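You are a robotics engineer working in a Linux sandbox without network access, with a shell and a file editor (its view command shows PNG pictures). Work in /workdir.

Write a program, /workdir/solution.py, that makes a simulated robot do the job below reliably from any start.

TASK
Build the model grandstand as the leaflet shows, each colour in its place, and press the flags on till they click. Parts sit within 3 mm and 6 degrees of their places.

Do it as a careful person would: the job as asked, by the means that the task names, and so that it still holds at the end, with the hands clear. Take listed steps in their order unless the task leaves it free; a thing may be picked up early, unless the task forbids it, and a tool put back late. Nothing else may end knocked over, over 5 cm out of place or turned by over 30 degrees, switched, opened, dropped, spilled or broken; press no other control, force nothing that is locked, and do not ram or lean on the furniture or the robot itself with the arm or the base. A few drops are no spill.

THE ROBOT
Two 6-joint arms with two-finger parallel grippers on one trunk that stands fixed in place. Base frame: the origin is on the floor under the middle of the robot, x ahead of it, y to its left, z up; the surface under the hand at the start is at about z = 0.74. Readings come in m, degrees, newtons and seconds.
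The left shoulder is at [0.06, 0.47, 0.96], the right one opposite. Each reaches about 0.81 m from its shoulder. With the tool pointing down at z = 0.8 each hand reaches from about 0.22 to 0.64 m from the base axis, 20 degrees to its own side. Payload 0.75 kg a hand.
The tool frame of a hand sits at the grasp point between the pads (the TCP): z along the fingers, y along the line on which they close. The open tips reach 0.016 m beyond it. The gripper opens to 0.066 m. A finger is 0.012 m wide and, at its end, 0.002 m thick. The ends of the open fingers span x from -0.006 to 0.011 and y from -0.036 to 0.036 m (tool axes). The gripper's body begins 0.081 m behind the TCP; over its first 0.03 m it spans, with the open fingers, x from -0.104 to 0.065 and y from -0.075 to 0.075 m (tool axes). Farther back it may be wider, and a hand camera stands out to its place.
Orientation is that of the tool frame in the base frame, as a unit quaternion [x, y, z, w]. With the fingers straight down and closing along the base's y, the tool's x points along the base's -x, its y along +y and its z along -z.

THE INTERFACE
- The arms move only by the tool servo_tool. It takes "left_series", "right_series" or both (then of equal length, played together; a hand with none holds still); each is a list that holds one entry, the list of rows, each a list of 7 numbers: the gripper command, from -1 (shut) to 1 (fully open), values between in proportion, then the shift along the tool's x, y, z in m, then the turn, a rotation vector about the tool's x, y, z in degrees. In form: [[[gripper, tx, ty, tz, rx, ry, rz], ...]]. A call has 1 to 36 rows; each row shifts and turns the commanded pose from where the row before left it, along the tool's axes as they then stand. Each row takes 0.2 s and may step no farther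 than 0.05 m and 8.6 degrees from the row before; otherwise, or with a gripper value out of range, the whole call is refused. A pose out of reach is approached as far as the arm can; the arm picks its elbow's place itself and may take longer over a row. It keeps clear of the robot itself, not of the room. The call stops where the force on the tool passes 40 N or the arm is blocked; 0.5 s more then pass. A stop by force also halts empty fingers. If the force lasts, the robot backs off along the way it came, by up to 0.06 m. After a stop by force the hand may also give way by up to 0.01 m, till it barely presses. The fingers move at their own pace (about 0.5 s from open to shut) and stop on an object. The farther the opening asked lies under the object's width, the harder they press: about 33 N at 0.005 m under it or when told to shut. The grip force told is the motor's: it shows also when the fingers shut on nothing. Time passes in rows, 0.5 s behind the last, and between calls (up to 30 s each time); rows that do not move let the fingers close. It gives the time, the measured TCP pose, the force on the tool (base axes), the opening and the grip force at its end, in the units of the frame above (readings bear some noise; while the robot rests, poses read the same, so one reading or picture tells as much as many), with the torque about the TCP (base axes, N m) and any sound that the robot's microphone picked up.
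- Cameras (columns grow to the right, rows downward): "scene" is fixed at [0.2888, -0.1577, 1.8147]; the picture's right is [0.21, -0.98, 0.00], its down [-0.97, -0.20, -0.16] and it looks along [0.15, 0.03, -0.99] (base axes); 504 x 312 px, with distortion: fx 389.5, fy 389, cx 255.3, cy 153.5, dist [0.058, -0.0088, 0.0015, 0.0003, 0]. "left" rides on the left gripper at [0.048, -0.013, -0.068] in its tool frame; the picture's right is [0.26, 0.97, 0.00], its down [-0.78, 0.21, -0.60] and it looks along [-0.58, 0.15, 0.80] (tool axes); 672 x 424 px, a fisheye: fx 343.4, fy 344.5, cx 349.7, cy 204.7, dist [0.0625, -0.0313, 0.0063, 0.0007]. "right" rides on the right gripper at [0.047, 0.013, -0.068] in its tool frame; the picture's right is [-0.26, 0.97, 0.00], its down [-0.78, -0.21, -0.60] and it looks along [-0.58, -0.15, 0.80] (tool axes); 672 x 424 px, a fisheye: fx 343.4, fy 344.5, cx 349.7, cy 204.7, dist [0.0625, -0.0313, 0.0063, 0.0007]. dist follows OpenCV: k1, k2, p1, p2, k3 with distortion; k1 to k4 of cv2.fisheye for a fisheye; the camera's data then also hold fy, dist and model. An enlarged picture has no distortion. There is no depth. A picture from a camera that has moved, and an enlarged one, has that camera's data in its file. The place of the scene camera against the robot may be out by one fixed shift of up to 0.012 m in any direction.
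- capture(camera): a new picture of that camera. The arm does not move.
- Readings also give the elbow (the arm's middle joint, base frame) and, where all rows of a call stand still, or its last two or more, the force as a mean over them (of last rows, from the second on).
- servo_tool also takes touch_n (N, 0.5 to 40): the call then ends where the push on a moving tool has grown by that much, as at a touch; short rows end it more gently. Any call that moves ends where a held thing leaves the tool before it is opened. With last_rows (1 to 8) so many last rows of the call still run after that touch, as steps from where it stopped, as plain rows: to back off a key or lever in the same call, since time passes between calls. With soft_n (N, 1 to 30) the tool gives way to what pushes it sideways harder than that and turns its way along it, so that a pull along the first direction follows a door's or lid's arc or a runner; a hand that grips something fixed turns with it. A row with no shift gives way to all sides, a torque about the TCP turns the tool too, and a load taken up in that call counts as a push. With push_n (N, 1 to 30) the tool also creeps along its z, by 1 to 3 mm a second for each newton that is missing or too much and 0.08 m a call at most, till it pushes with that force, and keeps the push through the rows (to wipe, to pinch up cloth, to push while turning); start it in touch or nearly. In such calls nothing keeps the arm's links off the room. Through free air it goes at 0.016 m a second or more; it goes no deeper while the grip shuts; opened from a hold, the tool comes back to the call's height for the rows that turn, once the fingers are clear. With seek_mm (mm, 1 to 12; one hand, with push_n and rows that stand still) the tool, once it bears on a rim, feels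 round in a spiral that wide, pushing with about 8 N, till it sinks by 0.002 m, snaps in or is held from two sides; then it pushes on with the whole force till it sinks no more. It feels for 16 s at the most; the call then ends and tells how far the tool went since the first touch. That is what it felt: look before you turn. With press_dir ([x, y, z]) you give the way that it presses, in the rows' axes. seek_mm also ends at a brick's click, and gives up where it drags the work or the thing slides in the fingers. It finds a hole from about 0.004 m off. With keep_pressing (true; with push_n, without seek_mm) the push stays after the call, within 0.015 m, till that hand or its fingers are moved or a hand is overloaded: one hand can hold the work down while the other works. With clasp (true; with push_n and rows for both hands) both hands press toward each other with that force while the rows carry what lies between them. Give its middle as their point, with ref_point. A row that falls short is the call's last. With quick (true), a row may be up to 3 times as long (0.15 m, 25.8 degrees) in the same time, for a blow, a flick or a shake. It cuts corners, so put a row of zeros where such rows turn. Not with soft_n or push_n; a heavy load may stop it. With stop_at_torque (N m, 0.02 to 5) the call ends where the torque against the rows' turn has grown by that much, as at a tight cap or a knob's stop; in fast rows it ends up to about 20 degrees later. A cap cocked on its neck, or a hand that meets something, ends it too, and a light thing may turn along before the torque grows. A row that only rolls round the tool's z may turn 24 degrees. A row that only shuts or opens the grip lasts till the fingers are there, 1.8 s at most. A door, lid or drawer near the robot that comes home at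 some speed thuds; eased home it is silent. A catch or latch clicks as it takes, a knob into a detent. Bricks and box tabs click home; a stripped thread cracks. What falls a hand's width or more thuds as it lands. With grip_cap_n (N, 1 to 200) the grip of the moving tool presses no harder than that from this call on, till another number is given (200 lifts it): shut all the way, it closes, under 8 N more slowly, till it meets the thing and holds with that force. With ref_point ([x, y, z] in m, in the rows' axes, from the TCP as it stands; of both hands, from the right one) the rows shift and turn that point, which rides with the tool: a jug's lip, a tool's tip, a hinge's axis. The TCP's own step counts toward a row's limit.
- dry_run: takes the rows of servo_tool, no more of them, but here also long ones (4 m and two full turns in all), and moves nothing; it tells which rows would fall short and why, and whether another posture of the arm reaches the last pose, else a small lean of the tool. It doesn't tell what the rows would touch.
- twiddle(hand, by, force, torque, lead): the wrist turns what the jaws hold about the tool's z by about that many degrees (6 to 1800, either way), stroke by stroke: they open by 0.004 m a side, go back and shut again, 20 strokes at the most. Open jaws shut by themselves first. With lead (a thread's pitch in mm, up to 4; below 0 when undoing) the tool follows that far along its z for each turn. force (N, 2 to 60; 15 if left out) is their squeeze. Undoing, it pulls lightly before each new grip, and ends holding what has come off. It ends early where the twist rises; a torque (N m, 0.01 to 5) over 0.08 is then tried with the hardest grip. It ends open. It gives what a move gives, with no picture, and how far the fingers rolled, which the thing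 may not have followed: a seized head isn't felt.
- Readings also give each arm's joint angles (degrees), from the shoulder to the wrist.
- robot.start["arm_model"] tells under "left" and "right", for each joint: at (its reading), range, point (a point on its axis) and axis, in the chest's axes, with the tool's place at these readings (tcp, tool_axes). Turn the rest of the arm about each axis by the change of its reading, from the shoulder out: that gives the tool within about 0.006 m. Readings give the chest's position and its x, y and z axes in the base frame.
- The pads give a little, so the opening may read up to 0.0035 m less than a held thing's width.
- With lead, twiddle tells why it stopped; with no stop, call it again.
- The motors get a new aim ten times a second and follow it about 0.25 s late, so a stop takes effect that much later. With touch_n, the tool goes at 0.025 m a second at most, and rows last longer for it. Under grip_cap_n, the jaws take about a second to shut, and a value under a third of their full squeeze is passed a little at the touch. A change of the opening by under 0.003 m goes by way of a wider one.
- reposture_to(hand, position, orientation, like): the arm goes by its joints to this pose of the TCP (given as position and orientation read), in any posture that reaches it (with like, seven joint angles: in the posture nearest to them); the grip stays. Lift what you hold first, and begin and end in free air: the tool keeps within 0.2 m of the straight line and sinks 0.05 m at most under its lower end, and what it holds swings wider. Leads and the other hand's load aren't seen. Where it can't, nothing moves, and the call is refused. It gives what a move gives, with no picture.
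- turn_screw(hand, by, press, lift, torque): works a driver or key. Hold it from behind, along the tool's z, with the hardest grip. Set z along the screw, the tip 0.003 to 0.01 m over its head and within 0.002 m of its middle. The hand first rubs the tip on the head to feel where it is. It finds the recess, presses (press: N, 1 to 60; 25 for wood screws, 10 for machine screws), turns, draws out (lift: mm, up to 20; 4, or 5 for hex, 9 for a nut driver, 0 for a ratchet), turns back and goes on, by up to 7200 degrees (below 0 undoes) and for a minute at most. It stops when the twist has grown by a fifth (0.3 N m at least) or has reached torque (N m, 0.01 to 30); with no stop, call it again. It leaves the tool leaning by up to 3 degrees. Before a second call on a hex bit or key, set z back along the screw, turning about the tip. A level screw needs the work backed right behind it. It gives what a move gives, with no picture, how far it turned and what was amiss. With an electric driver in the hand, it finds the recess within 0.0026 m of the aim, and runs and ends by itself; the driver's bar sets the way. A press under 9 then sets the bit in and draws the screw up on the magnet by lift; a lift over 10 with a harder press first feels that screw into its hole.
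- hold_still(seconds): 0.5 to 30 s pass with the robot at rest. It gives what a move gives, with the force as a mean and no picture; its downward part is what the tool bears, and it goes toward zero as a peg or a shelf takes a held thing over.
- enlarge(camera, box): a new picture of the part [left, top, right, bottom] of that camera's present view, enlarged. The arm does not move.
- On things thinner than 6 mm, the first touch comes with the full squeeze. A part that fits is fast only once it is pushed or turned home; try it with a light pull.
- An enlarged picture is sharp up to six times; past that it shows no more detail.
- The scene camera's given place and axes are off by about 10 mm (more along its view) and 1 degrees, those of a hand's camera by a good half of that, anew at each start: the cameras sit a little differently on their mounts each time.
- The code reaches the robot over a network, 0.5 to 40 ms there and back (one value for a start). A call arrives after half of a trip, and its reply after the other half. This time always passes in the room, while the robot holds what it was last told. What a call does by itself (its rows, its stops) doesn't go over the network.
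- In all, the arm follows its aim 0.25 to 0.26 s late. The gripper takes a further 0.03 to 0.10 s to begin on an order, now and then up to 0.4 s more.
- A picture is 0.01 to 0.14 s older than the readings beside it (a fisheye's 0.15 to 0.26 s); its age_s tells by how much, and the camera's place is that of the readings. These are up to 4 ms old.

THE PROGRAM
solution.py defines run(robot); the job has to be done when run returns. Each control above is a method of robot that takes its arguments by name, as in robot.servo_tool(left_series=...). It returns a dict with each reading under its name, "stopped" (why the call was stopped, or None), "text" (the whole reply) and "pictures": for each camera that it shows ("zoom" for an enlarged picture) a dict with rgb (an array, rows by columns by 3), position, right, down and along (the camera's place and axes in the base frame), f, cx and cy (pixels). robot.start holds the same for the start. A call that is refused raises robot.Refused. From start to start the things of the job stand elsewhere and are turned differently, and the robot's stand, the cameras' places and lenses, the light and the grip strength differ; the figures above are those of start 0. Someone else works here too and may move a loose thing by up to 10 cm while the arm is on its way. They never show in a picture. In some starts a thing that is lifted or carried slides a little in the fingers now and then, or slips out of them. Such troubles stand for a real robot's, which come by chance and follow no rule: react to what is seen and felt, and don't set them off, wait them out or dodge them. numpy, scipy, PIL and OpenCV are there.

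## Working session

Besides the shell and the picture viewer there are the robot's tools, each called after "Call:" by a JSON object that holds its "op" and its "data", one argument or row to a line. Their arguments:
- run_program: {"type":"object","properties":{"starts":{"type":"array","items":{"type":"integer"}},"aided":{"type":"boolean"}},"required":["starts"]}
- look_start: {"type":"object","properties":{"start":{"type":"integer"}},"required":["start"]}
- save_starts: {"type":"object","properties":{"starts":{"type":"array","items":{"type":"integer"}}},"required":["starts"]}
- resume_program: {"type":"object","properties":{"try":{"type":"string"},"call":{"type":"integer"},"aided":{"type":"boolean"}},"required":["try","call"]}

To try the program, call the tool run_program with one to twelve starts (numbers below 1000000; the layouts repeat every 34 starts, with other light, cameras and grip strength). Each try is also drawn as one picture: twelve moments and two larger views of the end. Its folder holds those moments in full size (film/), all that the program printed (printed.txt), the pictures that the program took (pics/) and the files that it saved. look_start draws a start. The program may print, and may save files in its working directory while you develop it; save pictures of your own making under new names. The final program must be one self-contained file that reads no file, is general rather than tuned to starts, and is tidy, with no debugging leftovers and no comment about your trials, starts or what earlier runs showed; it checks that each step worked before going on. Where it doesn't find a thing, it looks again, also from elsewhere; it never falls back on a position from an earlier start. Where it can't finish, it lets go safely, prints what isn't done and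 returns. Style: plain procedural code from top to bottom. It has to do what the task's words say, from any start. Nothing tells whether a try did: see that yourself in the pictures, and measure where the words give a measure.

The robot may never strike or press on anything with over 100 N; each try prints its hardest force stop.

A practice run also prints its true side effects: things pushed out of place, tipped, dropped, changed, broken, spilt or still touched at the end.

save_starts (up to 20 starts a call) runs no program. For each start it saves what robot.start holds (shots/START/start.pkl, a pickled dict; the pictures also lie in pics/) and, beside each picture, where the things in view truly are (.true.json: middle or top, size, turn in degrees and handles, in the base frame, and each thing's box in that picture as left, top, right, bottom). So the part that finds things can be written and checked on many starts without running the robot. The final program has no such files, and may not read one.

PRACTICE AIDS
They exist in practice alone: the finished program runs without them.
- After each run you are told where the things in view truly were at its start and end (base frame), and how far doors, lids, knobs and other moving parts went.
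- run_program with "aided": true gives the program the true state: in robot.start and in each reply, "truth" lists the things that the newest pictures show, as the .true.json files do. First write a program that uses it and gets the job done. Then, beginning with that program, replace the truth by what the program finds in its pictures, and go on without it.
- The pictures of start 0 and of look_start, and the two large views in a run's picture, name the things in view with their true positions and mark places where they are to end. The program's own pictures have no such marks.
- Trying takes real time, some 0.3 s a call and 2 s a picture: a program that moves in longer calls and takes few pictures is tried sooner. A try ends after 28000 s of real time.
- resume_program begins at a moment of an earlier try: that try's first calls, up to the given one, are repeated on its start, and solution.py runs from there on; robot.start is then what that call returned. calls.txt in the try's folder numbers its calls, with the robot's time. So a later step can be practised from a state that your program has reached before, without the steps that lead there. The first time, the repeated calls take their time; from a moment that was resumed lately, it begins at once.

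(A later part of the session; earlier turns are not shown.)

```bash
cd /workdir && cat src/c_arm.py src/d_parts.py src/e_world.py
```

```text
# ---------------------------------------------------------------- the arms

def about(axis, degrees):
    """Rotation matrices about the x, y or z axis (0, 1, 2)."""
    angle = np.radians(degrees)
    R = np.zeros(np.shape(angle) + (3, 3))
    i, j = (axis + 1) % 3, (axis + 2) % 3
    R[..., axis, axis] = 1
    R[..., i, i] = R[..., j, j] = np.cos(angle)
    R[..., j, i], R[..., i, j] = np.sin(angle), -np.sin(angle)
    return R


def poses(rotations, shifts):
    T = np.zeros(np.broadcast_shapes(rotations.shape[:-2], np.shape(shifts)[:-1]) + (4, 4))
    T[..., :3, :3], T[..., :3, 3], T[..., 3, 3] = rotations, shifts, 1
    return T


def tool_reading(reply, name):
    return poses(Rotation.from_quat(reply[name + "_orientation"]).as_matrix(), reply[name + "_position"])


def camera_reading(pic):
    return poses(Rotation.from_matrix(np.c_[pic["right"], pic["down"], pic["along"]]).as_matrix(), pic["position"])


def arm_build(start, name):
    """The lengths and limits of an arm."""
    model = start["arm_model"][name]
    points = np.array(model["point"] + [model["tcp"]])
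    upper = points[3] - points[1]
    outward = np.cross(model["axis"][1], UP)
    return dict(name=name, side=model["axis"][0][2], shoulder=points[1] + start["chest position"],
                upper=norm(upper), bend=np.degrees(np.arctan2(upper @ outward, upper[2])) - model["at"][1],
                fore=norm(points[5] - points[3]), stem=norm(points[7] - points[5]),
                limits=np.delete(model["range"], 2, axis=0))


def forward(arm, q):
    """Tool poses, elbows, wrists and the axes of the four loaded joints, for joint angles."""
    q = np.asarray(q, float) * (arm["side"], 1, 1, arm["side"], 1, arm["side"])
    waist = about(2, q[..., 0])
    fore = waist @ about(1, q[..., 1] + q[..., 2])
    rolled = fore @ about(2, q[..., 3])
    tool = rolled @ about(1, q[..., 4]) @ about(2, q[..., 5])
    elbow = arm["shoulder"] + arm["upper"] * (waist @ about(1, q[..., 1] + arm["bend"]))[..., 2]
    wrist = elbow + arm["fore"] * fore[..., 2]
    axes = waist[..., 1], waist[..., 1], arm["side"] * fore[..., 2], rolled[..., 1]
    return poses(tool, wrist + arm["stem"] * tool[..., 2]), elbow, wrist, axes


def joints_for(arm, T):
    """Joint angles for tool poses, and by how many degrees they keep off the arm's limits."""
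    reach = T[..., :3, 3] - arm["stem"] * T[..., :3, 2] - arm["shoulder"]
    out, far = np.hypot(reach[..., 0], reach[..., 1]), np.linalg.norm(reach, axis=-1)
    a, b = arm["upper"], arm["fore"]
    waist = np.degrees(np.arctan2(reach[..., 1], reach[..., 0]))
    line = np.degrees(np.arctan2(out, reach[..., 2]))
    upper = line - np.degrees(np.arccos(np.clip((a * a + far * far - b * b) / (2 * a * far), -1, 1)))
    fore = line + np.degrees(np.arccos(np.clip((b * b + far * far - a * a) / (2 * b * far), -1, 1)))
    R = np.swapaxes(about(2, waist) @ about(1, fore), -1, -2) @ T[..., :3, :3]
    roll = np.degrees(np.arctan2(R[..., 1, 2], R[..., 0, 2]))
    pitch = np.degrees(np.arccos(np.clip(R[..., 2, 2], -1, 1)))
    spin = np.degrees(np.arctan2(R[..., 2, 1], -R[..., 2, 0]))
    side, lift = arm["side"], upper - arm["bend"]
    q = np.stack([side * waist, lift, fore - lift, side * roll, pitch, side * spin], -1)
    room = np.minimum(q - arm["limits"][:, 0], arm["limits"][:, 1] - q).min(-1) - 4
    return q, np.minimum.reduce([room, fore - upper - 14, pitch - 12, 110 - np.abs(roll), (out - 0.15) * 200])


def joint_errors(arm, q, errors):
    """By how much the joints truly stand off their readings: an offset, and a sag under the arm's weight."""
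    T, elbow, wrist, axes = forward(arm, q)
    levers = (wrist - arm["shoulder"]) / 0.4, (wrist - elbow) / 0.3, T[..., :3, 2], T[..., :3, 2]
    sag = np.zeros(np.shape(q))
    sag[..., 1:5] = errors[9:] * np.stack([np.cross(lever, axis)[..., 2] for lever, axis in zip(levers, axes)], -1)
    return errors[3:9] + sag


def true_tool(arm, errors):
    """Where the tool truly is, if the arm has these errors: a shift of its root (3), offsets (6) and sags (4)."""
    return pose(errors[:3]) @ forward(arm, arm["joints"] + joint_errors(arm, arm["joints"], errors))[0]


def readings_for(arm, T):
    """The joint readings at which the tool truly has the poses T."""
    q = joints_for(arm, pose(-arm["errors"][:3]) @ T @ inv(arm["hand"]["local"]))[0]
    return q - joint_errors(arm, q - joint_errors(arm, q, arm["errors"]), arm["errors"])


def droop(arm, q):
    """How far the commands must lie off the joints to bear the arm's weight."""
    out = np.zeros(np.shape(q))
    out[..., 1] = -1.2 * np.sin(np.radians(q[..., 1] + arm["bend"]))
    out[..., 2] = -0.5 * np.sin(np.radians(q[..., 1] + q[..., 2]))
    return out


# ---------------------------------------------------------------- the gripper (mm, tool axes)

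PAD = np.array([3.2, 0, 12]) * MM
GAP = 4 * MM
OPEN = 66 * MM


@functools.cache
def gripper():
    """The shut gripper in pieces: each with its solid, the side to which it opens and the step of its skin."""
    pieces = []
    for side in (-1, 1):
        sections = [(z, xs, side * np.array(ys)) for z, xs, ys in (
            (16, (-1.7, 8.2), (0, 1.8)), (-2, (-8.2, 11.9), (1.7, 9.7)),
            (-38, (-21, 19), (5.2, 25.5)), (-75, (-27, 19.5), (8, 28.5)))]
        pieces += [(loft(*sections[k:k + 2]), side, step) for k, step in enumerate((4, 9, 14))]
        pieces.append((solid([(20 + 8.8 * np.cos(a), side * y, -50 + 8.8 * np.sin(a))
                              for a in np.arange(6) * np.pi / 3 for y in (6, 26)]), side, 14))
    body = (box((-34, 27), (-77, 77), (-100, -73)), box((27, 62), (-28, 28), (-115, -70)),
            box((-105, -34), (-30, 30), (-145, -81)), box((-38, 38), (-42, 42), (-240, -100)))
    return pieces + [(piece, 0, step) for piece, step in zip(body, (22, 22, 24, 34))]


@functools.cache
def gripper_skin():
    """For each piece of the shut gripper: points on it, the side to which it opens and the room that it needs."""
    return [(skin_of(piece, step * MM), side, (0.4 * step - 1.2) * MM) for piece, side, step in gripper()]


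def finger_tips(width):
    """The outline of the finger tips, by which a camera finds its place on the hand."""
    half = width / 2 / MM
    model = make_model([loft((16, (-1.7, 8.2), side * (half + np.array([0, 1.8]))),
                             (-20, (-14.5, 15.4), side * (half + np.array([3.5, 17.6])))) for side in (-1, 1)])
    keep = model["at"][:, 2] > -16 * MM
    model = {key: value if key == "solids" else value[keep] for key, value in model.items()}
    return dict(model, crease=np.zeros(keep.sum(), bool), black=True)


# ---------------------------------------------------------------- the kit (mm; x to the back, y to the left)

TABLE_TOP = 0.74
MAT, TABLE = -17.7, -23.7
SLOTS = (-80, 0, 80)
CORNERS = ((53, 113), (-53, 113), (53, -113), (-53, -113))
FRAME_STANDS = ((75, -180), (75, -232), (75, -284))
POST_STANDS = ((45, -345), (100, -345), (45, -397), (100, -397))
WALL_STAND = (-20, -290)
BOARD_STANDS = ((-82, -355), (-82, -220))
SINK = 12


def kit_shape():
    """The mat with the base plate and the stands of the parts; the origin is the middle of the plate's top."""
    stands = [(at, 45.3, 9.4, 7.4) for at in FRAME_STANDS] + [(at, 11.3, 11.3, 13.5) for at in POST_STANDS]
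    stands += [(WALL_STAND, 8.3, 103.5, 19.5)] + [(at, 8.4, 52.4, 7.4) for at in BOARD_STANDS]
    solids = [box((-66, 66), (-126, 126), (MAT, 0)), box((-193, 133), (-428, 428), (TABLE, MAT - 0.15))]
    solids += [column(*at, [(z, half_x, half_y) for z in (MAT, MAT + height)]) for at, half_x, half_y, height in stands]
    marks = [edge for y in SLOTS for edge in rim(0, y, 0, 39.2, 3.2)] + rim(53, 0, 0, 2.2, 97.2)
    marks += [edge for y in (-51, 51) for edge in rim(-53, y, 0, 2.2, 46.2)]
    marks += [edge for x, y in CORNERS for edge in rim(x, y, 0, 5.2, 5.2)]
    pegs = [column(-145, y, [(MAT, 4, 4), (MAT + 9, 4, 4)]) for y in (-324, -384)]
    return dict(make_model(solids, marks), bulk=solids + pegs, paints=["white"] + ["mat"] * (len(solids + pegs) - 1))


def room_solids():
    """The table and the wall at its right end, around the kit's origin."""
    return [box((-225, 480), (-600, 600), (TABLE - 40, TABLE)), box((-900, 900), (-800, -603), (-100, 900))]


def leaflet_shape():
    """The sheet, with x up its face, and the dark picture in its corner; its bulk takes in its stand."""
    return dict(make_model([box((0, 297), (-210, 210), (-3, 0))], 3 * rim(45, -125.5, 0, 34, 66.5)),
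                bulk=[box((-10, 305), (-218, 218), (-130, 8))], paints=["any"])


def rests_of(solids, middle):
    """The poses in which a body can lie on the plane z = 0, with its middle over the origin."""
    weight = np.average([s["middle"] for s in solids], 0, [ConvexHull(s["corners"]).volume for s in solids])
    hull, rests = ConvexHull(np.concatenate([s["corners"] for s in solids])), []
    heights = -hull.equations @ np.r_[weight, 1]
    for k in np.argsort(heights):
        down = hull.equations[k, :3]
        stable = (hull.equations @ np.r_[weight + heights[k] * down, 1]).max() < 0.02 * MM
        if stable and heights[k] < 3 * heights.min() + 3 * MM and all(down @ T[2, :3] > -0.9 for T in rests):
            R = Rotation.align_vectors([-UP], [down])[0].as_matrix()
            rests.append(poses(R, np.r_[-(R @ middle)[:2], -hull.equations[k, 3]]))
    return rests


def part_shape(solids, marks, bulk, pinches, hold, sink, turns=(0,), stands=False):
    """A part: its edges; its bulk, as solids with their paints; its pinches, as (xs, ys, zs, axis that the
    fingers close along, turn about z, cost); the best place to hold it with the distances that matter; how deep
    it sinks into its place; the turns about z that leave it the same; and whether it stands by itself."""
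    shape = dict(make_model(solids, marks), bulk=[s for s, _ in bulk], paints=[paint for _, paint in bulk],
                 pinches=pinches, hold=np.array(hold) * MM, sink=sink * MM, turns=turns, stands=stands)
    corners = np.concatenate([s["corners"] for s in shape["bulk"]])
    middle = (corners.min(0) + corners.max(0)) / 2
    radius = np.linalg.norm(corners - middle, axis=1).max()
    skin = np.concatenate([skin_of(s, 3 * MM + radius / 12) for s in shape["bulk"]])
    return dict(shape, corners=corners, middle=middle, radius=radius, skin=skin, rests=rests_of(shape["bulk"], middle),
                feet=corners[corners[:, 2] < 0.1 * MM], scatter=scattered(shape["bulk"], 160),
                levers=np.linalg.norm(np.cross((corners - middle)[:, None], np.eye(3)), axis=-1).max(0))


def panel_shape(half_length, height):
    faces = (-2, 2), (-half_length, half_length)
    panel = column(0, 0, [(0, 1, half_length - 1), (1.7, 2, half_length), (height, 2, half_length)])
    pinches = [(*faces, (SINK + 2, height), 0, 0, 0)] + [((-6, 6), faces[1], (0, height), 2, 0, 3)] * (height < 55)
    return part_shape([panel], [], [(box(*faces, (0, height)), "own")], pinches, ((0, 0, height - 12), (50, 40, 25)), SINK)


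def frame_shape():
    steps = ((-39, 28), (-13, 45), (13, 62))
    solids = [column(0, 0, [(0, 37.8, 1.8), (1.7, 39, 3), (28, 39, 3)]),
              box((-13, 39), (-3, 3), (28, 45)), box((13, 39), (-3, 3), (45, 62))]
    solids += [column(x + 13, 0, [(z, 4, 3), (z + 4.6, 4, 3), (z + 7, 2.4, 1.4)]) for x, z in steps]
    bulk = [(box((x, x + 26), (-3, 3), (0, z)), "own") for x, z in steps]
    bulk += [(box((x + 9, x + 17), (-3, 3), (z, z + 7)), "own") for x, z in steps]
    pinches = [((x, 39), (-3, 3), (SINK + 2, z), 1, 0, 0) for x, z in steps]
    pinches += [((x + 7, x + 19), (-6.5, 6.5), (0, z + 7), 2, 0, 3) for x, z in steps[:2]]
    pinches += [((-13, 39), (-6.5, 6.5), (28, 45), 0, 0, 3), ((13, 39), (-6.5, 6.5), (45, 62), 0, 0, 3)]
    return part_shape(solids, [], bulk, pinches, ((0, 0, 28), (25, 25, 25)), SINK)


def row_shape(peg):
    plank = (-12, 12), (-100, 100), (0, 8.8)
    solids = [box(*plank), column(0, peg, [(8.8, 2.5, 2.5), (14.1, 2.5, 2.5), (15.8, 1.3, 1.3)])]
    solids += [column(10.6, y, [(8.8, 1.2, 8.7), (18.2, 1.2, 8.7), (19, 0.5, 8)]) for y in range(-90, 100, 20)]
    marks = [edge for y in SLOTS for edge in rim(0, y, 8.8, 4.45, 3.45) + rim(0, y, 0, 4.45, 3.45, -UP)]
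    bulk = [(box(*plank), "own"), (box((9.4, 12), (-99, 99), (8.8, 19)), "own"),
            (box((-2.5, 2.5), (peg - 2.5, peg + 2.5), (8.8, 16)), "own")]
    return part_shape(solids, marks, bulk, [((-12, 12), (-72, 72), (1, 12), 0, 0, 0)], ((0, 0, 5.5), (50, 35, 3)), 7, stands=True)


def figure_shape():
    hips, torso = ((-6, 6), (-7, 7), (0, 8.8)), ((-4.5, 5.5), (-7.5, 7.5), (8.7, 21.8))
    head = [(25.2 + 4.2 * np.sin(a), 4.2 * np.cos(a)) for a in np.radians((-60, -20, 15, 50, 80))]
    solids = [pebble(*hips, 1.3), pebble(*torso, 2.4), lathe(0, 0, head, 12), box((-6.6, -2), (-2.9, 2.9), (26.1, 26.8))]
    for side in (-1, 1):
        solids.append(pebble((-12, -4), (0.6 * side, 6.5 * side), (0.3, 6.3), 1.8))
        solids.append(rounded([(0, 6.4 * side, 18.7), (-7, 5 * side, 8.3)], 1.9))
    bulk = [(box(*hips), "navy"), (box((-12, -6), (-6.5, 6.5), (0, 6.3)), "navy"), (box(*torso), "own"),
            (lathe(0, 0, [(21.8, 3), (25, 4), (28.5, 2.5)], 6), "own")]
    pinches = [(*torso, 1, 0, 0), (*torso, 0, 0, 0.5), (*hips, 1, 0, 0.5)]
    pinches += [((-4, 4), (-8.2, 8.2), torso[2], 1, turn, 3 + abs(turn) / 20) for turn in (-45, -30, -15, 15, 30, 45)]
    return part_shape(solids, [], bulk, pinches, ((0.5, 0, 14), (8, 8, 8)), 7, stands=True)


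def post_shape():
    solids = [column(0, 0, [(0, 3.8, 3.8), (1.8, 5, 5), (112, 5, 5)]),
              column(0, 0, [(112, 3, 3), (116.5, 3, 3), (121, 1.15, 1.15)])]
    shaft = (-5, 5), (-5, 5), (30, 112)
    bulk = [(box((-5, 5), (-5, 5), (0, 112)), "own"), (box((-3, 3), (-3, 3), (112, 121)), "own")]
    pinches = [(*shaft, 0, 0, 0), (*shaft, 1, 0, 0)]
    return part_shape(solids, [], bulk, pinches, ((0, 0, 85), (5, 5, 60)), SINK, (0, 90, 180, 270))


def roof_shape():
    plate, sign = box((-63, 63), (-124, 124), (0, 4)), ((-8, 8), (-48, 48), (4, 26))
    pins = [lathe(0, y, [(4, 2.5), (11.3, 2.5), (13.1, 1.3)], 12) for y in (-81, 81)]
    marks = [edge for x, y in CORNERS for edge in rim(x, y, 4, 3.5, 3.5) + rim(x, y, 0, 3.5, 3.5, -UP)]
    bulk = [(plate, "own"), (box(*sign), "white")] + [(column(0, y, [(4, 2.5, 2.5), (13, 2.5, 2.5)]), "own") for y in (-81, 81)]
    return part_shape([plate, box(*sign)] + pins, marks, bulk, [(*sign, 0, 0, 0)], ((0, 0, 12), (20, 20, 15)), 9, (0, 180), True)


def flag_shape():
    cloth = box((-0.6, 0.6), (-25.6, -1.6), (37, 53))
    solids = [lathe(0, 0, [(0, 6.5), (12.9, 6.5)], 16), lathe(0, 0, [(12.9, 1.65), (54, 1.65)], 8), cloth]
    bulk = [(lathe(0, 0, [(0, 6.5), (13, 6.5)], 12), "own"), (box((-1.5, 1.5), (-1.5, 1.5), (13, 54)), "own"), (cloth, "own")]
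    pinches = [((-6.5, 6.5), (-5, 5), (0, 13), 0, turn, 0) for turn in range(0, 180, 15)]
    return part_shape(solids, [], bulk, pinches, ((0, 0, 7), (4, 4, 6)), 9, stands=True)


# ---------------------------------------------------------------- what is believed about the world
# Every thing has a pose in its parent's frame. One Kalman filter holds the errors of all these poses and of the arms.

FRICTION = np.array([0.16, 0.82, 0.28, 0.14, 0.14, 0.12])
WOBBLE = spread(1.8, 0.45)
SNUG = spread(0.2, 0.5)


def add_thing(world, parent, local, cov, **fields):
    first = len(world["cov"])
    world["cov"] = block_diag(world["cov"], cov)
    thing = dict(parent=parent, local=local, slot=slice(first, first + len(cov)), gain=np.eye(6), **fields)
    world["things"].append(thing)
    return thing


def place(thing):
    return thing["local"] if thing["parent"] is None else place(thing["parent"]) @ thing["local"]


def levers(world, thing):
    """The twist of a thing, in the robot's frame, per unit of each error."""
    H = np.zeros((6, len(world["cov"])))
    while thing is not None:
        H[:, thing["slot"]] = adjoint(place(thing)) @ thing["gain"]
        thing = thing["parent"]
    return H


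def relative(world, thing, other):
    """The twist of a thing against another, in its own frame, per unit of each error."""
    return adjoint(inv(place(thing))) @ (levers(world, thing) - levers(world, other))


def loosen(world, thing, cov):
    world["cov"][thing["slot"], thing["slot"]] += cov


def assume(world, thing, parent, local, cov):
    """Gives a thing a new pose and forgets the old one."""
    thing.update(parent=parent, local=local)
    world["cov"][thing["slot"]] = world["cov"][:, thing["slot"]] = 0
    loosen(world, thing, cov)


def attach(world, thing, parent):
    """From now on the thing moves with another parent."""
    F = np.eye(len(world["cov"]))
    F[thing["slot"]] = relative(world, thing, parent)
    world["cov"] = F @ world["cov"] @ F.T
    thing.update(local=inv(place(parent)) @ place(thing), parent=parent)


def spread_about(frame, shift_mm, turn_deg):
    """The covariance of a thing's twist, from standard deviations in a frame that has a pose in the thing's."""
    return adjoint(frame) @ spread(shift_mm, turn_deg) @ adjoint(frame).T


def locate(arm):
    """Sets the arm's pose, and how it depends on the arm's errors, from the joint readings."""
    arm["local"] = true_tool(arm, arm["errors"])
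    steps = [inv(arm["local"]) @ true_tool(arm, arm["errors"] + step) for step in np.eye(13) * 1e-5]
    arm["gain"] = np.array([twist_of(step) for step in steps]).T / 1e-5


def note(world, arm, reply):
    """Takes in a reply. What the arm's errors don't explain about the hand's pose fades as it moves on."""
    before, hand = arm["local"], arm["hand"]
    arm["reading"] = tool_reading(reply, arm["name"])
    arm["joints"], arm["width"] = joints_for(arm, arm["reading"])[0], reply[arm["name"] + "_width"]
    locate(arm)
    step = inv(before) @ arm["local"]
    kept = np.exp(-norm(step[:3, 3]) / 0.25 - norm(turn_of(step)) / 60 - 0.002)
    hand["local"] = from_twist(kept * twist_of(hand["local"]))
    world["cov"][hand["slot"]] *= kept
    world["cov"][:, hand["slot"]] *= kept
    loosen(world, hand, (1 - kept ** 2) * WOBBLE)


def add_arm(world, start, name):
    cov = np.diag(np.r_[[0.005] * 3, 1.0, 1.5, 1.5, 2.5, 2.5, 4, [0.7] * 4] ** 2)
    arm = add_thing(world, None, tool_reading(start, name), cov, errors=np.zeros(13), grip=1.0, held=None,
                    **arm_build(start, name))
    arm["lag"], arm["lag doubt"] = np.c_[np.zeros(6), FRICTION], np.array([np.diag([0.1, 0.2 * f]) ** 2 for f in FRICTION])
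    mount = inv(tool_reading(start, name)) @ camera_reading(start["pictures"][name])
    arm["hand"] = add_thing(world, arm, np.eye(4), WOBBLE)
    arm["camera"] = add_thing(world, arm["hand"], mount, spread((4, 4, 8), 0.6), white=np.array([0.04, -0.09, 5.1]))
    note(world, arm, start)
    arm["command"] = forward(arm, arm["joints"] + droop(arm, arm["joints"]))[0]
    return arm


def add_parts(world):
    """The parts in the leaflet's order, each with its place, and with its stand where it has one."""
    kit, parts = world["kit"], []

    def add(name, shape, paint, support, goal, stand=None):
        local = pose(np.r_[stand or (0, 0), MAT] * MM)
        parts.append(add_thing(world, kit, local, spread((0.3, 0.3, 0.3), 1.0), name=name, shape=shape, paint=paint,
                               support=support, goal=pose(np.array(goal) * MM), known=bool(stand), built=False))
        return parts[-1]

    frame, figure, board, post, flag = frame_shape(), figure_shape(), panel_shape(46, 32), post_shape(), flag_shape()
    for y, stand, name in zip(SLOTS[::-1], FRAME_STANDS, ("left", "middle", "right")):
        add(name + " frame", frame, "wood", kit, (0, y, -SINK), stand)
    pegs = (-40, 40, -20)
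    rows = [add(paint + " row", row_shape(pegs[k]), paint, kit, (26 * k - 26, 0, 28 + 17 * k - SINK))
            for k, paint in enumerate(("red", "white", "blue"))]
    for row, peg, paint in zip(rows, pegs, ("yellow", "green", "orange")):
        add(paint + " figure", figure, paint, row, (0, peg, 8.8))
    add("wall", panel_shape(97, 100), "teal", kit, (53, 0, -SINK), WALL_STAND)
    for paint, y, stand in zip(("yellow", "green"), (51, -51), BOARD_STANDS):
        add(paint + " board", board, paint, kit, (-53, y, -SINK), stand)
    for corner, stand, name in zip(CORNERS, POST_STANDS, ("back left", "front left", "back right", "front right")):
        add(name + " post", post, "white", kit, (*corner, -SINK), stand)
    roof = add("roof", roof_shape(), "red", kit, (0, 0, 112 - SINK))
    for y, name in ((81, "left"), (-81, "right")):
        add(name + " flag", flag, "white", roof, (0, y, 4))
    return parts


def make_world(robot):
    world = dict(robot=robot, cov=np.zeros((0, 0)), things=[], room=room_solids(),
                 trunk=box((-150, 168), (-560, 560), (600, 890)), link=box((-38, 38), (-38, 38), (-30, 330)))
    world["arms"] = [add_arm(world, robot.start, name) for name in ("left", "right")]
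    world["kit"] = add_thing(world, None, pose((0, 0, TABLE_TOP - TABLE * MM)), np.zeros((6, 6)),
                             name="kit", shape=kit_shape(), known=False)
    world["parts"] = add_parts(world)
    world["leaflet"] = add_thing(world, world["kit"], pose(np.array([180, 0, TABLE + 2]) * MM, (0, -62, 0)), np.zeros((6, 6)),
                                 name="leaflet", shape=leaflet_shape(), known=True)
    return world


def other_arm(world, arm):
    return world["arms"][arm is world["arms"][0]]


def gripper_solids(T, width, margin=0.0):
    return [placed(piece, T @ pose((0, side * width / 2, 0)), margin) for piece, side, _ in gripper()]


def arm_solids(world, arm, T, margin=0.0):
    """The gripper and the two links of an arm whose tool has the pose T."""
    _, elbow, wrist, axes = forward(arm, joints_for(arm, T)[0])
    solids = gripper_solids(T, arm["width"], margin)
    for a, b in ((arm["shoulder"], elbow), (elbow, wrist)):
        z = unit(b - a)
        solids.append(placed(world["link"], poses(np.c_[np.cross(axes[0], z), axes[0], z], a), margin))
    return solids


def obstacles(world, *without):
    """All that is known to stand around, the arms apart."""
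    if not world["kit"]["known"]:
        return [world["trunk"], box((150, 900), (-700, 700), (700, 880))]
    solids = [placed(world["trunk"], np.eye(4))] + [placed(s, place(world["kit"]), 0, paint) for s, paint in zip(world["room"], ("wood", "any"))]
    for thing in [world["kit"], world["leaflet"]] + world["parts"]:
        if thing["known"] and not any(thing is other for other in without):
            T, shape = place(thing), thing["shape"]
            solids += [placed(s, T, 0, thing["paint"] if paint == "own" else paint) for s, paint in zip(shape["bulk"], shape["paints"])]
    return solids


# ---------------------------------------------------------------- looking

def take_picture(world, arm, point=None, half=None):
    """A picture by the arm's camera: whole, or enlarged to about `half` on all sides of a point."""
    if point is None:
        pic = world["robot"].capture(camera=arm["name"])["pictures"][arm["name"]]
    else:
        whole, P = world["robot"].start["pictures"][arm["name"]], moved(inv(place(arm["camera"])), point)
        size = np.array(whole["rgb"].shape[1::-1])
        half = np.clip(half / norm(P) * whole["f"], 45, size[1] / 2 - 1)
        middle = np.clip(to_pixels(whole, P), half, size - half)
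        frame = [int(v) for v in np.r_[middle - half, middle + half]]
        pic = world["robot"].enlarge(camera=arm["name"], box=frame)["pictures"]["zoom"]
    return dict(pic, camera=arm["camera"])


def view_of(world, pic, thing):
    """The picture, its camera's pose, and what may hide the thing in it."""
    floor = place(world["kit"])[2, 3] + (MAT + 2) * MM
    blockers = [s for s in obstacles(world, thing) if world["kit"]["known"] and s["corners"][:, 2].max() > floor]
    for arm in world["arms"]:
        if pic["camera"] is arm["camera"]:
            blockers += gripper_solids(place(arm["hand"]), arm["width"], 0.7 * MM)[:8]
        else:
            blockers += arm_solids(world, arm, place(arm["hand"]), 1.5 * MM)
    return pic, place(pic["camera"]), blockers


def match(world, thing, pic, around=None):
    """Fits the thing to the picture, within what is believed about its pose and the camera's."""
    H = relative(world, thing, pic["camera"])
    prior = H @ world["cov"] @ H.T + spread(0.04, 0.02)
    result = fit(view_of(world, pic, thing), thing["shape"], place(thing), prior, around)
    return dict(result, H=H, prior=prior, seen=inv(place(pic["camera"])) @ result["pose"])


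def learn(world, thing, camera, result):
    """The Kalman update by a fit."""
    gain = world["cov"] @ result["H"].T @ np.linalg.inv(result["prior"])
    for _ in range(2):
        change = gain @ twist_of(inv(place(thing)) @ place(camera) @ result["seen"])
        for other in world["things"]:
            if "errors" in other:
                other["errors"] = other["errors"] + change[other["slot"]]
                locate(other)
            else:
                other["local"] = other["local"] @ from_twist(change[other["slot"]])
    cov = world["cov"] - gain @ (result["prior"] - result["cov"]) @ gain.T
    world["cov"] = (cov + cov.T) / 2


def observe(world, thing, pic, doubt=None, doubted=None):
    """Measures a thing in a picture. If it fits badly, it is tried with more doubt about its pose, or about
    another thing's. Gives how well it fits, from 0 to 1, or None where too little of it shows."""
    result = match(world, thing, pic)
    if result["count"] < 30:
        return None
    if doubt is not None and (result["score"] < 0.6 or result["strain"] > 25):
        cov = world["cov"].copy()
        loosen(world, doubted or thing, doubt)
        again = match(world, thing, pic)
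        if again["count"] >= 30 and again["score"] - 0.003 * again["strain"] > max(0.4, result["score"] - 0.003 * result["strain"] + 0.04):
            result = again
        else:
            world["cov"] = cov
    if result["score"] > 0.4:
        learn(world, thing, pic["camera"], result)
    return result["score"]


def observe_kit(world, pic):
    return observe(world, world["kit"], pic, spread(5, 1.2), pic["camera"]["parent"])


def observe_fingers(world, arm, pic):
    """Finds the camera's place on the hand from the outline of the open fingers."""
    hand, camera = arm["hand"], arm["camera"]
    H = relative(world, hand, camera)
    prior = H @ world["cov"] @ H.T + spread((0.7, 0.2, 0.7), 0.2)
    result = fit((pic, place(camera), []), finger_tips(arm["width"]), place(hand), prior)
    if result["score"] > 0.5:
        learn(world, hand, camera, dict(result, H=H, prior=prior, seen=inv(place(camera)) @ result["pose"]))
    return result["score"] > 0.5
```

```bash
cd /workdir && cat src/f_room.py src/g_move.py src/h_find.py
```

```text
# ---------------------------------------------------------------- room to move

FAR = 0.04
SIGHT = about(0, 19.0)


def hand_clouds(Ts, width):
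    """Points on the gripper at many poses, piece by piece, each with the room that it needs."""
    shift = Ts[:, None, :3, 1] * np.reshape(width, (-1, 1, 1)) / 2
    return [(swept(Ts, points) + side * shift, pad) for points, side, pad in gripper_skin()]


def arm_clouds(arm, Ts, width, load=None):
    """The same with the forearm, and with the part that the hand carries."""
    _, elbow, wrist, _ = forward(arm, joints_for(arm, Ts)[0])
    clouds = hand_clouds(Ts, width) + [(np.linspace(elbow, wrist, 7, axis=1), 0.05)]
    return clouds + ([(swept(Ts @ load["local"], load["shape"]["skin"]), 0.0)] if load else [])


def clearance(clouds, solids):
    """For each pose, the least distance between its points and the solids."""
    least = np.full(len(clouds[0][0]), FAR)
    low, high = np.array([s["corners"].min(0) for s in solids]), np.array([s["corners"].max(0) for s in solids])
    for cloud, pad in clouds:
        gaps = np.maximum(low - cloud.max(1)[:, None], cloud.min(1)[:, None] - high).max(-1) - pad
        for k in np.flatnonzero((gaps < least[:, None]).any(0)):
            near = (gaps[:, k] < least) & (least > -5 * MM)
            least[near] = np.minimum(least[near], -depth_in(solids[k], cloud[near]).max(1) - pad)
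    return least


def surroundings(world, arm, *without):
    """The obstacles and the other arm."""
    other = other_arm(world, arm)
    return obstacles(world, *without) + arm_solids(world, other, place(other["hand"]))


def aimed(position, yaw=0.0, tilt=0.0):
    """The tool pointing down, tilted away from the robot and then turned."""
    return poses(about(2, yaw) @ about(1, 180.0 - tilt), position)


def home(arm):
    return aimed((0.27, np.copysign(0.40, arm["shoulder"][1]), 1.03))


def way_through(arm, stops):
    """Tool poses in small steps of the joints through the stops, and the length of each step."""
    q = joints_for(arm, np.array(stops))[0]
    steps = [q[:1]] + [np.linspace(a, b, int(np.abs(b - a).max() / 1.5) + 3)[1:] for a, b in zip(q, q[1:])]
    Ts = forward(arm, np.concatenate(steps))[0]
    reach = 0.07 + (2 * arm["held"]["shape"]["radius"] if arm["held"] else 0)
    shifts = np.linalg.norm(np.diff(Ts[:, :3, 3], axis=0), axis=1)
    turns = Rotation.from_matrix(np.swapaxes(Ts[:-1, :3, :3], 1, 2) @ Ts[1:, :3, :3]).magnitude()
    return Ts, np.maximum(shifts + reach * turns, 0.26 * turns)


def quickest(arm, ways, solids):
    """The quickest free one of the ways, at a speed that suits the room along it, as one pose for each row."""
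    best, least_rows = None, np.inf
    for Ts, lengths in sorted((way_through(arm, stops) for stops in ways), key=lambda way: way[1].sum()):
        if lengths.sum() / 0.03 > 0.8 * least_rows:
            break
        room = clearance(arm_clouds(arm, Ts, arm["width"], arm["held"]), solids)
        travelled = np.r_[0, np.cumsum(lengths)]
        wanted = np.minimum(room[0] + 0.15 * travelled, room[-1] + 0.15 * (travelled[-1] - travelled)) - 2 * MM
        rows = np.r_[0, np.cumsum(lengths / np.clip(0.8 * np.minimum(room[1:], room[:-1]), 0.005, 0.03))]
        if (room > np.minimum(wanted, 0.015)).all() and rows[-1] < least_rows:
            least_rows = rows[-1]
            count = int(least_rows) + 1
            at = np.interp(np.r_[1:count, count - 0.3, count] / count * least_rows, rows, np.arange(len(rows)))
            q = joints_for(arm, Ts)[0]
            best = forward(arm, np.transpose([np.interp(at, np.arange(len(q)), joint) for joint in q.T]))[0]
    return best


def route(world, arm, goal, detours=0):
    """A free way to a tool pose, or None. Where the plain ways are blocked, so many random detours are tried."""
    start, solids = place(arm["hand"]), surroundings(world, arm, arm["held"])

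    def lifted(T, height, inward):
        return pose(height * (UP + inward * unit((arm["shoulder"] - T[:3, 3]) * (1, 1, 0)))) @ T

    def within_reach(options):
        return [stops for stops in options if all(joints_for(arm, T)[1] > -2 for T in stops)]

    def detour():
        a, b = joints_for(arm, np.array([start, goal]))[0]
        T = forward(arm, a + RANDOM.uniform(size=6) * (b - a) + RANDOM.normal(size=6) * (10, 8, 8, 15, 15, 20))[0]
        return [lifted(T, RANDOM.uniform(0.03, 0.2), RANDOM.uniform(-0.3, 0.7))]

    firsts, lasts = (within_reach([[]] + [[lifted(T, *lift)] for lift in ((0.04, 0), (0.09, 0), (0.09, 0.6), (0.17, 0.4))]
                                  + [[T @ pose((0, 0, -0.05)), lifted(T @ pose((0, 0, -0.05)), 0.06, 0.3)]]) for T in (start, goal))
    way = quickest(arm, [[start, *first, *middle, *last[::-1], goal]
                         for first in firsts for middle in ([], [home(arm)]) for last in lasts], solids)
    if way is None and detours:
        way = quickest(arm, [[start, *firsts[RANDOM.integers(len(firsts))], *middle, *lasts[RANDOM.integers(len(lasts))][::-1], goal]
                             for middle in within_reach([detour() for _ in range(detours)])], solids)
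    return way


def viewpoints(world, arm, points, distance, slopes, solids, across=()):
    """Tool poses from which the arm's camera sees the points past its open fingers, with their costs, best first.
    Slopes are the heights of view to choose from, the best one first; `across` holds lines of sight to differ from."""
    middle, whole, mount = points.mean(0), world["robot"].start["pictures"][arm["name"]], arm["camera"]["local"]
    far, slope, bearing, roll = np.meshgrid(distance * np.array([1, 1.25, 1.6, 2.1]), slopes, np.arange(0, 360, 15.0),
                                            np.arange(0, 360, 20.0), indexing="ij")
    R = about(2, bearing) @ about(1, 90.0 + slope) @ about(2, roll)
    cameras = poses(R @ SIGHT.T, middle - far[..., None] * R[..., 2]).reshape(-1, 4, 4)
    Ts = cameras @ inv(mount)
    q, room = joints_for(arm, Ts)
    cost = (2 * np.log(far / distance) + ((slope - slopes[0]) / 40) ** 2).ravel()
    cost += np.exp(-room / 5) + np.abs(q - arm["joints"]).max(1) / 250
    ids = np.flatnonzero(room > 2)
    eyes, which = np.unique(cameras[ids, :3, 3].round(6), axis=0, return_inverse=True)
    free = np.array([~shaded(solids, eye, points + 3 * MM * unit(eye - points)) for eye in eyes]).reshape(-1, len(points))[which]
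    P = (points - cameras[ids, None, :3, 3]) @ cameras[ids, :3, :3]
    free &= in_picture(whole, to_pixels(whole, P), 10)
    free &= ~shaded(gripper_solids(inv(mount), OPEN, 2 * MM)[:8], np.zeros(3), P.reshape(-1, 3)).reshape(free.shape)
    cost[ids] -= 3 * np.log(free.mean(1) + 0.02)
    sights = unit(middle - cameras[ids, :3, 3])
    for sight in across:
        cost[ids] += 2 * (sights @ sight) ** 6 + 0.5 * (sights @ sight) ** 2
    ids = ids[np.argsort(cost[ids])[:400]]
    room = clearance(arm_clouds(arm, Ts[ids], OPEN), solids)
    cost[ids] += 40 * (FAR - room)
    ids = ids[room > 0.02]
    ids = ids[np.argsort(cost[ids])]
    return Ts[ids], cost[ids]


# ---------------------------------------------------------------- moving

JITTER = np.array([0.07, 0.15, 0.2, 0.12, 0.15, 0.12])
CLOSE_ENOUGH = np.array([0.03, 0.05, 0.05, 0.08, 0.08, 0.1])


def line(A, B, step):
    """Poses from A (left out) to B, at most a step apart."""
    shift, turn = B[:3, 3] - A[:3, 3], turn_of(inv(A) @ B)
    count = int(max(norm(shift), norm(turn) * 0.0057) / step) + 1
    return np.array([pose(shift * k / count) @ A @ pose(turn=turn * k / count) for k in range(1, count + 1)])


def send(world, arm, commands, still):
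    """Plays the commanded poses and then some rows of rest."""
    rows = []
    for target in commands:
        for T in line(arm["command"], target, 0.047):
            step = inv(arm["command"]) @ T
            rows.append([arm["grip"], *step[:3, 3].tolist(), *turn_of(step).tolist()])
            arm["command"] = T
    rows += [[arm["grip"], 0, 0, 0, 0, 0, 0]] * still
    for first in range(0, len(rows), 36):
        reply = world["robot"].servo_tool(**{arm["name"] + "_series": [rows[first:first + 36]]})
        for each in world["arms"]:
            note(world, each, reply)
        if reply["stopped"]:
            arm["command"] = arm["reading"]
        need(not reply["stopped"], f"the {arm['name']} arm was stopped: {reply['stopped']}")
    return reply


def drive(world, arm, Ts, free=True):
    """Moves the tool through poses, with commands that make up for the arm's weight and friction.
    A move through free air also corrects each joint's trim and friction, by a Kalman filter of its own."""
    path, at, way, commands = readings_for(arm, Ts), arm["joints"], np.zeros(6), []
    arm["lag doubt"] += np.diag([0.003, 0.0007]) ** 2 * min(np.abs(path[-1] - at).max(), 40) ** 2
    for q in path:
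        moves = np.abs(q - at) > CLOSE_ENOUGH
        way, at = np.where(moves, np.sign(q - at), way), np.where(moves, q, at)
        commands.append(forward(arm, q + droop(arm, q) + arm["lag"][:, 0] + arm["lag"][:, 1] * way)[0])
    reply = send(world, arm, commands, 2)
    if free:
        h = np.c_[np.abs(way), way]
        Ph = np.einsum("jab,jb->ja", arm["lag doubt"], h)
        gain = Ph / (np.sum(Ph * h, 1) + JITTER ** 2)[:, None]
        arm["lag"] = arm["lag"] + gain * np.clip(path[-1] - arm["joints"], -0.6, 0.6)[:, None]
        arm["lag doubt"] = arm["lag doubt"] - gain[:, :, None] * Ph[:, None]
    return reply


def miss(A, B, points):
    """How far, at most, the points lie apart under two poses."""
    return np.linalg.norm(moved(A, points) - moved(B, points), axis=1).max()


def settle(world, arm, T, within, points=PAD[None]):
    """Corrects the tool's pose till the points, given in its frame, lie where the pose T puts them,
    within so many mm sideways and in height."""
    for _ in range(5):
        off = (moved(place(arm["hand"]), points) - moved(T, points)) / MM
        if np.linalg.norm(off[:, :2], axis=1).max() < within[0] and np.abs(off[:, 2]).max() < within[1]:
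            break
        drive(world, arm, T[None])


def slide(world, arm, T, step=0.008, free=True):
    """Moves the tool along a straight line."""
    return drive(world, arm, line(place(arm["hand"]), T, step), free)


def set_fingers(world, arm, width):
    grip = float(np.clip(2 * width / OPEN - 1, -1, 1))
    if abs(grip - arm["grip"]) > 0.01:
        arm["grip"] = grip
        send(world, arm, [], 1)


def travel(world, arm, T):
    """Takes the tool to a pose along a free way; the other arm makes room if need be."""
    way, other = route(world, arm, T, 100), other_arm(world, arm)
    if way is None and miss(place(other["hand"]), home(other), PAD[None]) > 0.03:
        aside = route(world, other, home(other), 300)
        need(aside is not None, "the arms are in each other's way")
        drive(world, other, aside)
    if way is None:
        way = route(world, arm, T, 400)
    need(way is not None, f"the {arm['name']} arm has no free way")
    drive(world, arm, way)


# ---------------------------------------------------------------- finding things by their paint

PAINTS = dict(  # log(red / green) and log(blue / green) against the base plate, and the range of brightness
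    mat=(-0.23, 0.17, 0.25, 0.85), wood=(0.19, -0.27, 0.35, 2), white=(0, 0.01, 0.55, 2), navy=(-0.09, 0.19, 0.05, 0.38),
    red=(0.68, -0.02, 0.3, 2), blue=(-0.32, 0.46, 0.4, 2), teal=(-0.39, 0.01, 0.2, 0.8), green=(-0.5, -0.37, 0.2, 1),
    yellow=(0.18, -0.82, 0.25, 2), orange=(0.52, -0.53, 0.3, 2))


def tints(rgb):
    """For each pixel log(red / green), log(blue / green) and the log of its brightness."""
    logs = np.log(rgb + 6)
    return np.stack([logs[..., 0] - logs[..., 1], logs[..., 2] - logs[..., 1], logs.max(-1)], -1)


def from_above(view, T, half, step):
    """The picture laid onto the plane z = 0 of the pose T, out to `half` along x and y, and where it shows."""
    pic, camera, blockers = view
    xs, ys = (np.arange(-round(h / step), round(h / step) + 1) * step for h in half)
    points = moved(T, np.stack(np.meshgrid(xs, ys, [0.0], indexing="ij"), -1)[:, :, 0])
    uv = to_pixels(pic, moved(inv(camera), points))
    shows = in_picture(pic, uv, 2)
    shows[shows] = ~shaded(blockers, camera[:3, 3], points[shows] + 2 * MM * UP, 1.5 * MM)
    return tints(sample(smooth(pic), uv)), shows, points


def find_kit(world, arm):
    """Looks for the light base plate on the blue mat. Gives whether it was found."""
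    kit, step = world["kit"], 4 * MM
    pic = take_picture(world, arm)
    if not observe_fingers(world, arm, pic):
        return False
    level = pose((0.47, 0, TABLE_TOP - TABLE * MM))
    tint, shows, points = from_above(view_of(world, pic, kit), level, (0.4, 0.5), step)
    mat = np.clip((tint[..., 1] - tint[..., 0] - 0.1) * 6, 0, 1)
    plate = np.clip((0.33 - np.abs(tint[..., 1] - tint[..., 0] + 0.1)) * 8, 0, 1) * np.clip((tint[..., 2] - 4.4) * 4, 0, 1)
    maps = (np.dstack([plate, mat]) * shows[..., None]).astype(np.float32)
    grid, found = np.stack(np.mgrid[-48:49, -48:49], -1) * step, []
    for yaw in range(-45, 46, 5):
        beyond = (np.abs(grid @ about(2, yaw)[:2, :2]) - (0.066, 0.126)).max(-1)
        masks = np.dstack([beyond < 0, (beyond > 0) & (beyond < 0.04)])
        scores = cv2.filter2D(maps[..., 0], -1, masks[..., 0] / masks[..., 0].sum())
        scores *= cv2.filter2D(maps[..., 1], -1, masks[..., 1] / masks[..., 1].sum())
        found.append((scores.max(), yaw, points.reshape(-1, 3)[scores.argmax()]))
    _, yaw, middle = max(found, key=lambda f: f[0])
    assume(world, kit, None, pose(middle, (0, 0, yaw)), spread((100, 100, 2), (0.05, 0.05, 10)))
    result = match(world, kit, pic, spread((8, 8, 15), (2.5, 2.5, 3)))
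    kit["known"] = result["score"] > 0.55 and result["count"] > 150
    if kit["known"]:
        learn(world, kit, arm["camera"], result)
    return kit["known"]


def look(world, arm):
    """A whole picture, in which the kit shows the camera where it is, and what the plate's white is like."""
    pic = take_picture(world, arm)
    observe_kit(world, pic)
    tint, shows, _ = from_above(view_of(world, pic, None), place(world["kit"]), (0.045, 0.12), 5 * MM)
    if shows.sum() > 150:
        arm["camera"]["white"] = np.median(tint[shows], 0)
    return pic


def find_leaflet(world, arm):
    """Measures where the leaflet stands behind the mat, so that the arms keep off it."""
    leaflet, pic = world["leaflet"], look(world, arm)
    view, usual = view_of(world, pic, leaflet), leaflet["local"]
    doubt = spread_about(poses(usual[:3, :3].T, 0), (12, 12, 1), (0.1, 0.7, 4))
    best = max((fit(view, leaflet["shape"], place(world["kit"]) @ pose((0, y, 0)) @ usual, doubt)
                for y in np.arange(-0.1, 0.11, 0.02)), key=lambda result: result["score"])
    if best["score"] > 0.5:
        leaflet["local"] = inv(place(world["kit"])) @ best["pose"]


def get_bearings(world):
    """Finds the kit, and shows it to each camera in several postures, which tells the errors of the arms."""
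    for arm in world["arms"]:
        travel(world, arm, home(arm))
    for arm, y in itertools.product(world["arms"][::-1], (0.1, 0.2, 0.0)):
        if not world["kit"]["known"]:
            travel(world, arm, aimed((0.40, -y * arm["side"], 1.04), 0, -10))
            find_kit(world, arm)
    need(world["kit"]["known"], "the base plate is not to be seen")
    for arm in world["arms"][::-1]:
        side, fingers_seen = arm["side"], False
        for x, y, z, yaw, tilt in ((-0.05, 0.08, 0.24, 0, 0), (-0.03, 0.07, 0.17, 35, 15), (0, 0.08, 0.16, 90, 20),
                                   (-0.06, 0.1, 0.16, -30, 5), (-0.1, 0.05, 0.14, 20, 40)):
            T = aimed(moved(place(world["kit"]), (x, -y * side, z)), yaw * side, tilt)
            for _ in range(30):
                if joints_for(arm, T)[1] < 8:
                    T = pose(0.01 * unit(arm["shoulder"] - T[:3, 3]) * (1, 1, 0)) @ T
            travel(world, arm, T)
            fingers_seen = fingers_seen or observe_fingers(world, arm, take_picture(world, arm))
            look(world, arm)
        need(fingers_seen, f"the {arm['name']} camera doesn't show its fingers")
        if arm["name"] == "right":
            find_leaflet(world, arm)
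        travel(world, arm, home(arm))


def go_and_see(world, arm, points, distance, slopes, solids=(), across=()):
    """Takes the arm to where its camera sees the points well. Gives whether it could."""
    set_fingers(world, arm, OPEN)
    views, _ = viewpoints(world, arm, points, distance, slopes, surroundings(world, arm) + list(solids), across)
    for T in views[:40:8]:
        way = route(world, arm, T)
        if way is not None:
            drive(world, arm, way)
            return True
    return False


def on_table(world, pic, part, T, half, step):
    """The same, leaving out what is known to be something else and what lies beyond the table."""
    view = view_of(world, pic, part)
    tint, shows, points = from_above(view, T, half, step)
    eye, at = moved(inv(place(world["kit"])), view[1][:3, 3]), moved(inv(place(world["kit"])), points)
    at = eye + (at - eye) * (TABLE * MM - eye[2]) / (at[..., 2:] - eye[2])
    return tint, shows & (at[..., 0] > -0.222) & (np.abs(at[..., 1]) < 0.595), points


def paint_maps(tint, camera, paints):
    """How much each pixel looks like each of the paints rather than like any other, from -1 to 1."""
    tint, off = tint - camera["white"].astype(np.float32), {}
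    for paint, (red, blue, darkest, lightest) in PAINTS.items():
        colour = np.hypot(tint[..., 0] - red, tint[..., 1] - blue) / (0.12 + 0.22 * norm((red, blue)))
        shade = np.maximum(np.log(darkest) - tint[..., 2], tint[..., 2] - np.log(lightest)).clip(0) / 0.25
        off[paint] = np.hypot(colour, shade)
    return np.dstack([np.clip(np.min([off[k] for k in off if k not in (paint, "teal")], 0).clip(0, 3) - off[paint], -1, 1)
                      for paint in paints]).astype(np.float32)


def paints_of(part):
    """A part's own paint and its other one."""
    return [part["paint"], next((paint for paint in part["shape"]["paints"] if paint != "own"), part["paint"])]


def ground(world, point):
    """The height, in the kit's frame, of the plate, the mat or the table under a point of that frame."""
    plate, mat = world["kit"]["shape"]["solids"][:2]
    return next((s["corners"][:, 2].max() for s in (plate, mat) if depth_in(s, np.r_[point[:2], s["middle"][2]]) > 0), TABLE * MM)


def silhouette(shape, T, eye, step, size):
    """How a part at the pose T shows on the plane z = 0: masks of its own paint, its other paint and its rim."""
    label = np.zeros((2 * size + 1, 2 * size + 1), np.uint8)
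    for s, paint in sorted(zip(shape["bulk"], shape["paints"]), key=lambda item: -norm(moved(T, item[0]["middle"]) - eye)):
        rays = moved(T, s["corners"]) - eye
        flat = (eye - rays * eye[2] / rays[:, 2:])[:, 1::-1] / step + size
        cv2.fillConvexPoly(label, cv2.convexHull(np.round(flat * 8).astype(np.int32)), 1 + (paint != "own"), shift=3)
    around = (cv2.dilate(label, np.ones((9, 9), np.uint8)) > 0) & (cv2.dilate(label, np.ones((3, 3), np.uint8)) == 0)
    return np.dstack([label == 1, label == 2, -2.5 * around]).astype(np.float32)


def guess_poses(world, pic, part, spot, reach):
    """The poses of a part, lying within reach of a spot in the kit's frame, that best explain the paints in
    the picture: a list of (share of the part's paint seen, pose), and a function that rates any pose so."""
    shape = part["shape"]
    floor = place(world["kit"]) @ pose(np.r_[spot[:2], ground(world, spot)])
    eye, step = moved(inv(floor), place(pic["camera"])[:3, 3]), np.clip(shape["radius"] / 22, 0.8 * MM, 3 * MM)
    size = int(shape["radius"] * (1 + 1.5 * norm(eye[:2]) / eye[2] * (shape["radius"] < 0.07)) / step) + 6
    tint, shows, _ = on_table(world, pic, part, floor, [size * step + reach] * 2, step)
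    maps = paint_maps(tint, pic["camera"], paints_of(part)) * shows[..., None]
    maps = np.dstack([maps * np.float32([1, 0.6]), maps[..., 0].clip(0)])
    found, padded, shifts = [], [fft.next_fast_len(len(maps), True)] * 2, len(maps) - 2 * size
    spectrum = fft.rfft2(np.moveaxis(maps, -1, 0), padded)
    for rest, yaw in itertools.product(shape["rests"], np.arange(0, 360, 15 if shape["radius"] < 0.04 else 6)):
        T = poses(about(2, yaw), 0) @ rest
        masks = silhouette(shape, T, eye, step, size)
        scores = fft.irfft2((spectrum * fft.rfft2(np.moveaxis(masks, -1, 0), padded).conj()).sum(0), padded)[:shifts, :shifts]
        shift = (np.array(np.unravel_index(scores.argmax(), scores.shape)) - len(scores) // 2) * step
        found.append((scores.max() * (1 + 0.15 * (T[2, 2] > 0.9)), masks[..., :2].sum(), floor @ poses(np.eye(3), np.r_[shift, 0]) @ T))
    area, best = np.mean([f[1] for f in found]), []
    for score, _, T in sorted(found, key=lambda f: -f[0])[:40]:
        if len(best) < 6 and all(norm(turn_of(inv(T) @ other @ pose(turn=(0, 0, turn)))) > 40 for _, other in best for turn in shape["turns"]):
            best.append((score / area, T))
    return best, lambda T: (maps * silhouette(shape, inv(floor) @ T, eye, step, len(maps) // 2)).sum() / area


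def pin_down(world, pic, part, spot, reach):
    """Finds the pose of a part near a spot by its paints and its edges. Gives whether it is there."""
    shape, view, kit = part["shape"], view_of(world, pic, part), place(world["kit"])
    guesses, rate = guess_poses(world, pic, part, spot, reach)
    fits, long = [], shape["radius"] > 0.04
    for share, T in guesses:
        if share > max(0.05, guesses[0][0] - 0.3):
            level = poses((inv(T) @ kit)[:3, :3], shape["middle"])
            doubt = spread_about(level, (3, 3, 2), 7) if not long else spread_about(pose(shape["middle"]), 3, np.where(
                np.ptp(shape["corners"], axis=0) > 1.9 * shape["radius"], 10, 2.5))
            result = fit(view, shape, T, doubt)
            fits.append(dict(result, doubt=doubt, painted=rate(result["pose"])))
    most = max([result["explains"] for result in fits] + [50])
    best = max(fits, default=None, key=lambda r: r["explains"] / most + 0.5 * r["painted"] - 0.005 * r["strain"] + 0.1 * r["pose"][2, 2])
    if not best or best["score"] < max(0.42, 0.56 - 0.5 * best["painted"]) or best["count"] < 60 or best["painted"] < (0.42 if long else 0.08):
        return False
    assume(world, part, world["kit"], inv(kit) @ best["pose"], best["doubt"])
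    part["known"] = True
    learn(world, part, pic["camera"], match(world, part, pic, spread(0.1, 0.1)))
    return True


def spot_parts(world, arm, parts):
    """Looks for the parts, the large ones first, in what the arm's camera shows from where it is."""
    pic, kit, step = look(world, arm), place(world["kit"]), 2 * MM
    for part in sorted(parts, key=lambda part: -part["shape"]["radius"]):
        radius = part["shape"]["radius"]
        tint, shows, points = on_table(world, pic, part, kit @ pose((0.02, 0, (MAT + 8) * MM)), (0.25, 0.59), step)
        paint = paint_maps(tint, arm["camera"], [part["paint"]])[..., 0].clip(0) * shows
        peaks = cv2.GaussianBlur(paint, (0, 0), 0.2 * radius / step) - cv2.GaussianBlur(paint, (0, 0), 0.6 * radius / step)
        for _ in range(3):
            spot = points.reshape(-1, 3)[peaks.argmax()]
            if peaks.max() < 0.08 or part["known"]:
                break
            peaks[np.linalg.norm(points - spot, axis=-1) < radius] = 0
            share, T = guess_poses(world, pic, part, moved(inv(kit), spot), 0.7 * radius)[0][0]
            if share > (0.45 if radius > 0.04 else 0.05):
                middle = moved(T, part["shape"]["middle"])
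                close = take_picture(world, arm, middle, 1.1 * radius + 15 * MM)
                pin_down(world, close, part, moved(inv(kit), middle), 12 * MM)


def survey(world, wanted):
    """Looks over the table, from ever new sides, till the wanted parts and all other loose ones are found."""
    patches = (("right", (-210, -70), (-230, 60)), ("left", (-210, 130), (140, 420)), ("right", (-210, -30), (-540, -200)),
               ("right", (0, 190), (-520, -160)), ("left", (-210, 130), (-120, 140)))
    sights = [[] for _ in patches]
    for distance in (0.36, 0.3, 0.25):
        for (name, xs, ys), before in zip(patches, sights):
            missing = [part for part in world["parts"] if not part["known"]]
            if not any(part is each for part in missing for each in wanted):
                return
            arm = world["arms"][name == "right"]
            points = moved(place(world["kit"]), np.array(list(itertools.product(np.linspace(*xs, 5), np.linspace(*ys, 7), [MAT + 15]))) * MM)
            if go_and_see(world, arm, points, distance, (75, 88, 60, 48), [], before):
                before.append(unit(points.mean(0) - place(arm["camera"])[:3, 3]))
                spot_parts(world, arm, missing)
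```

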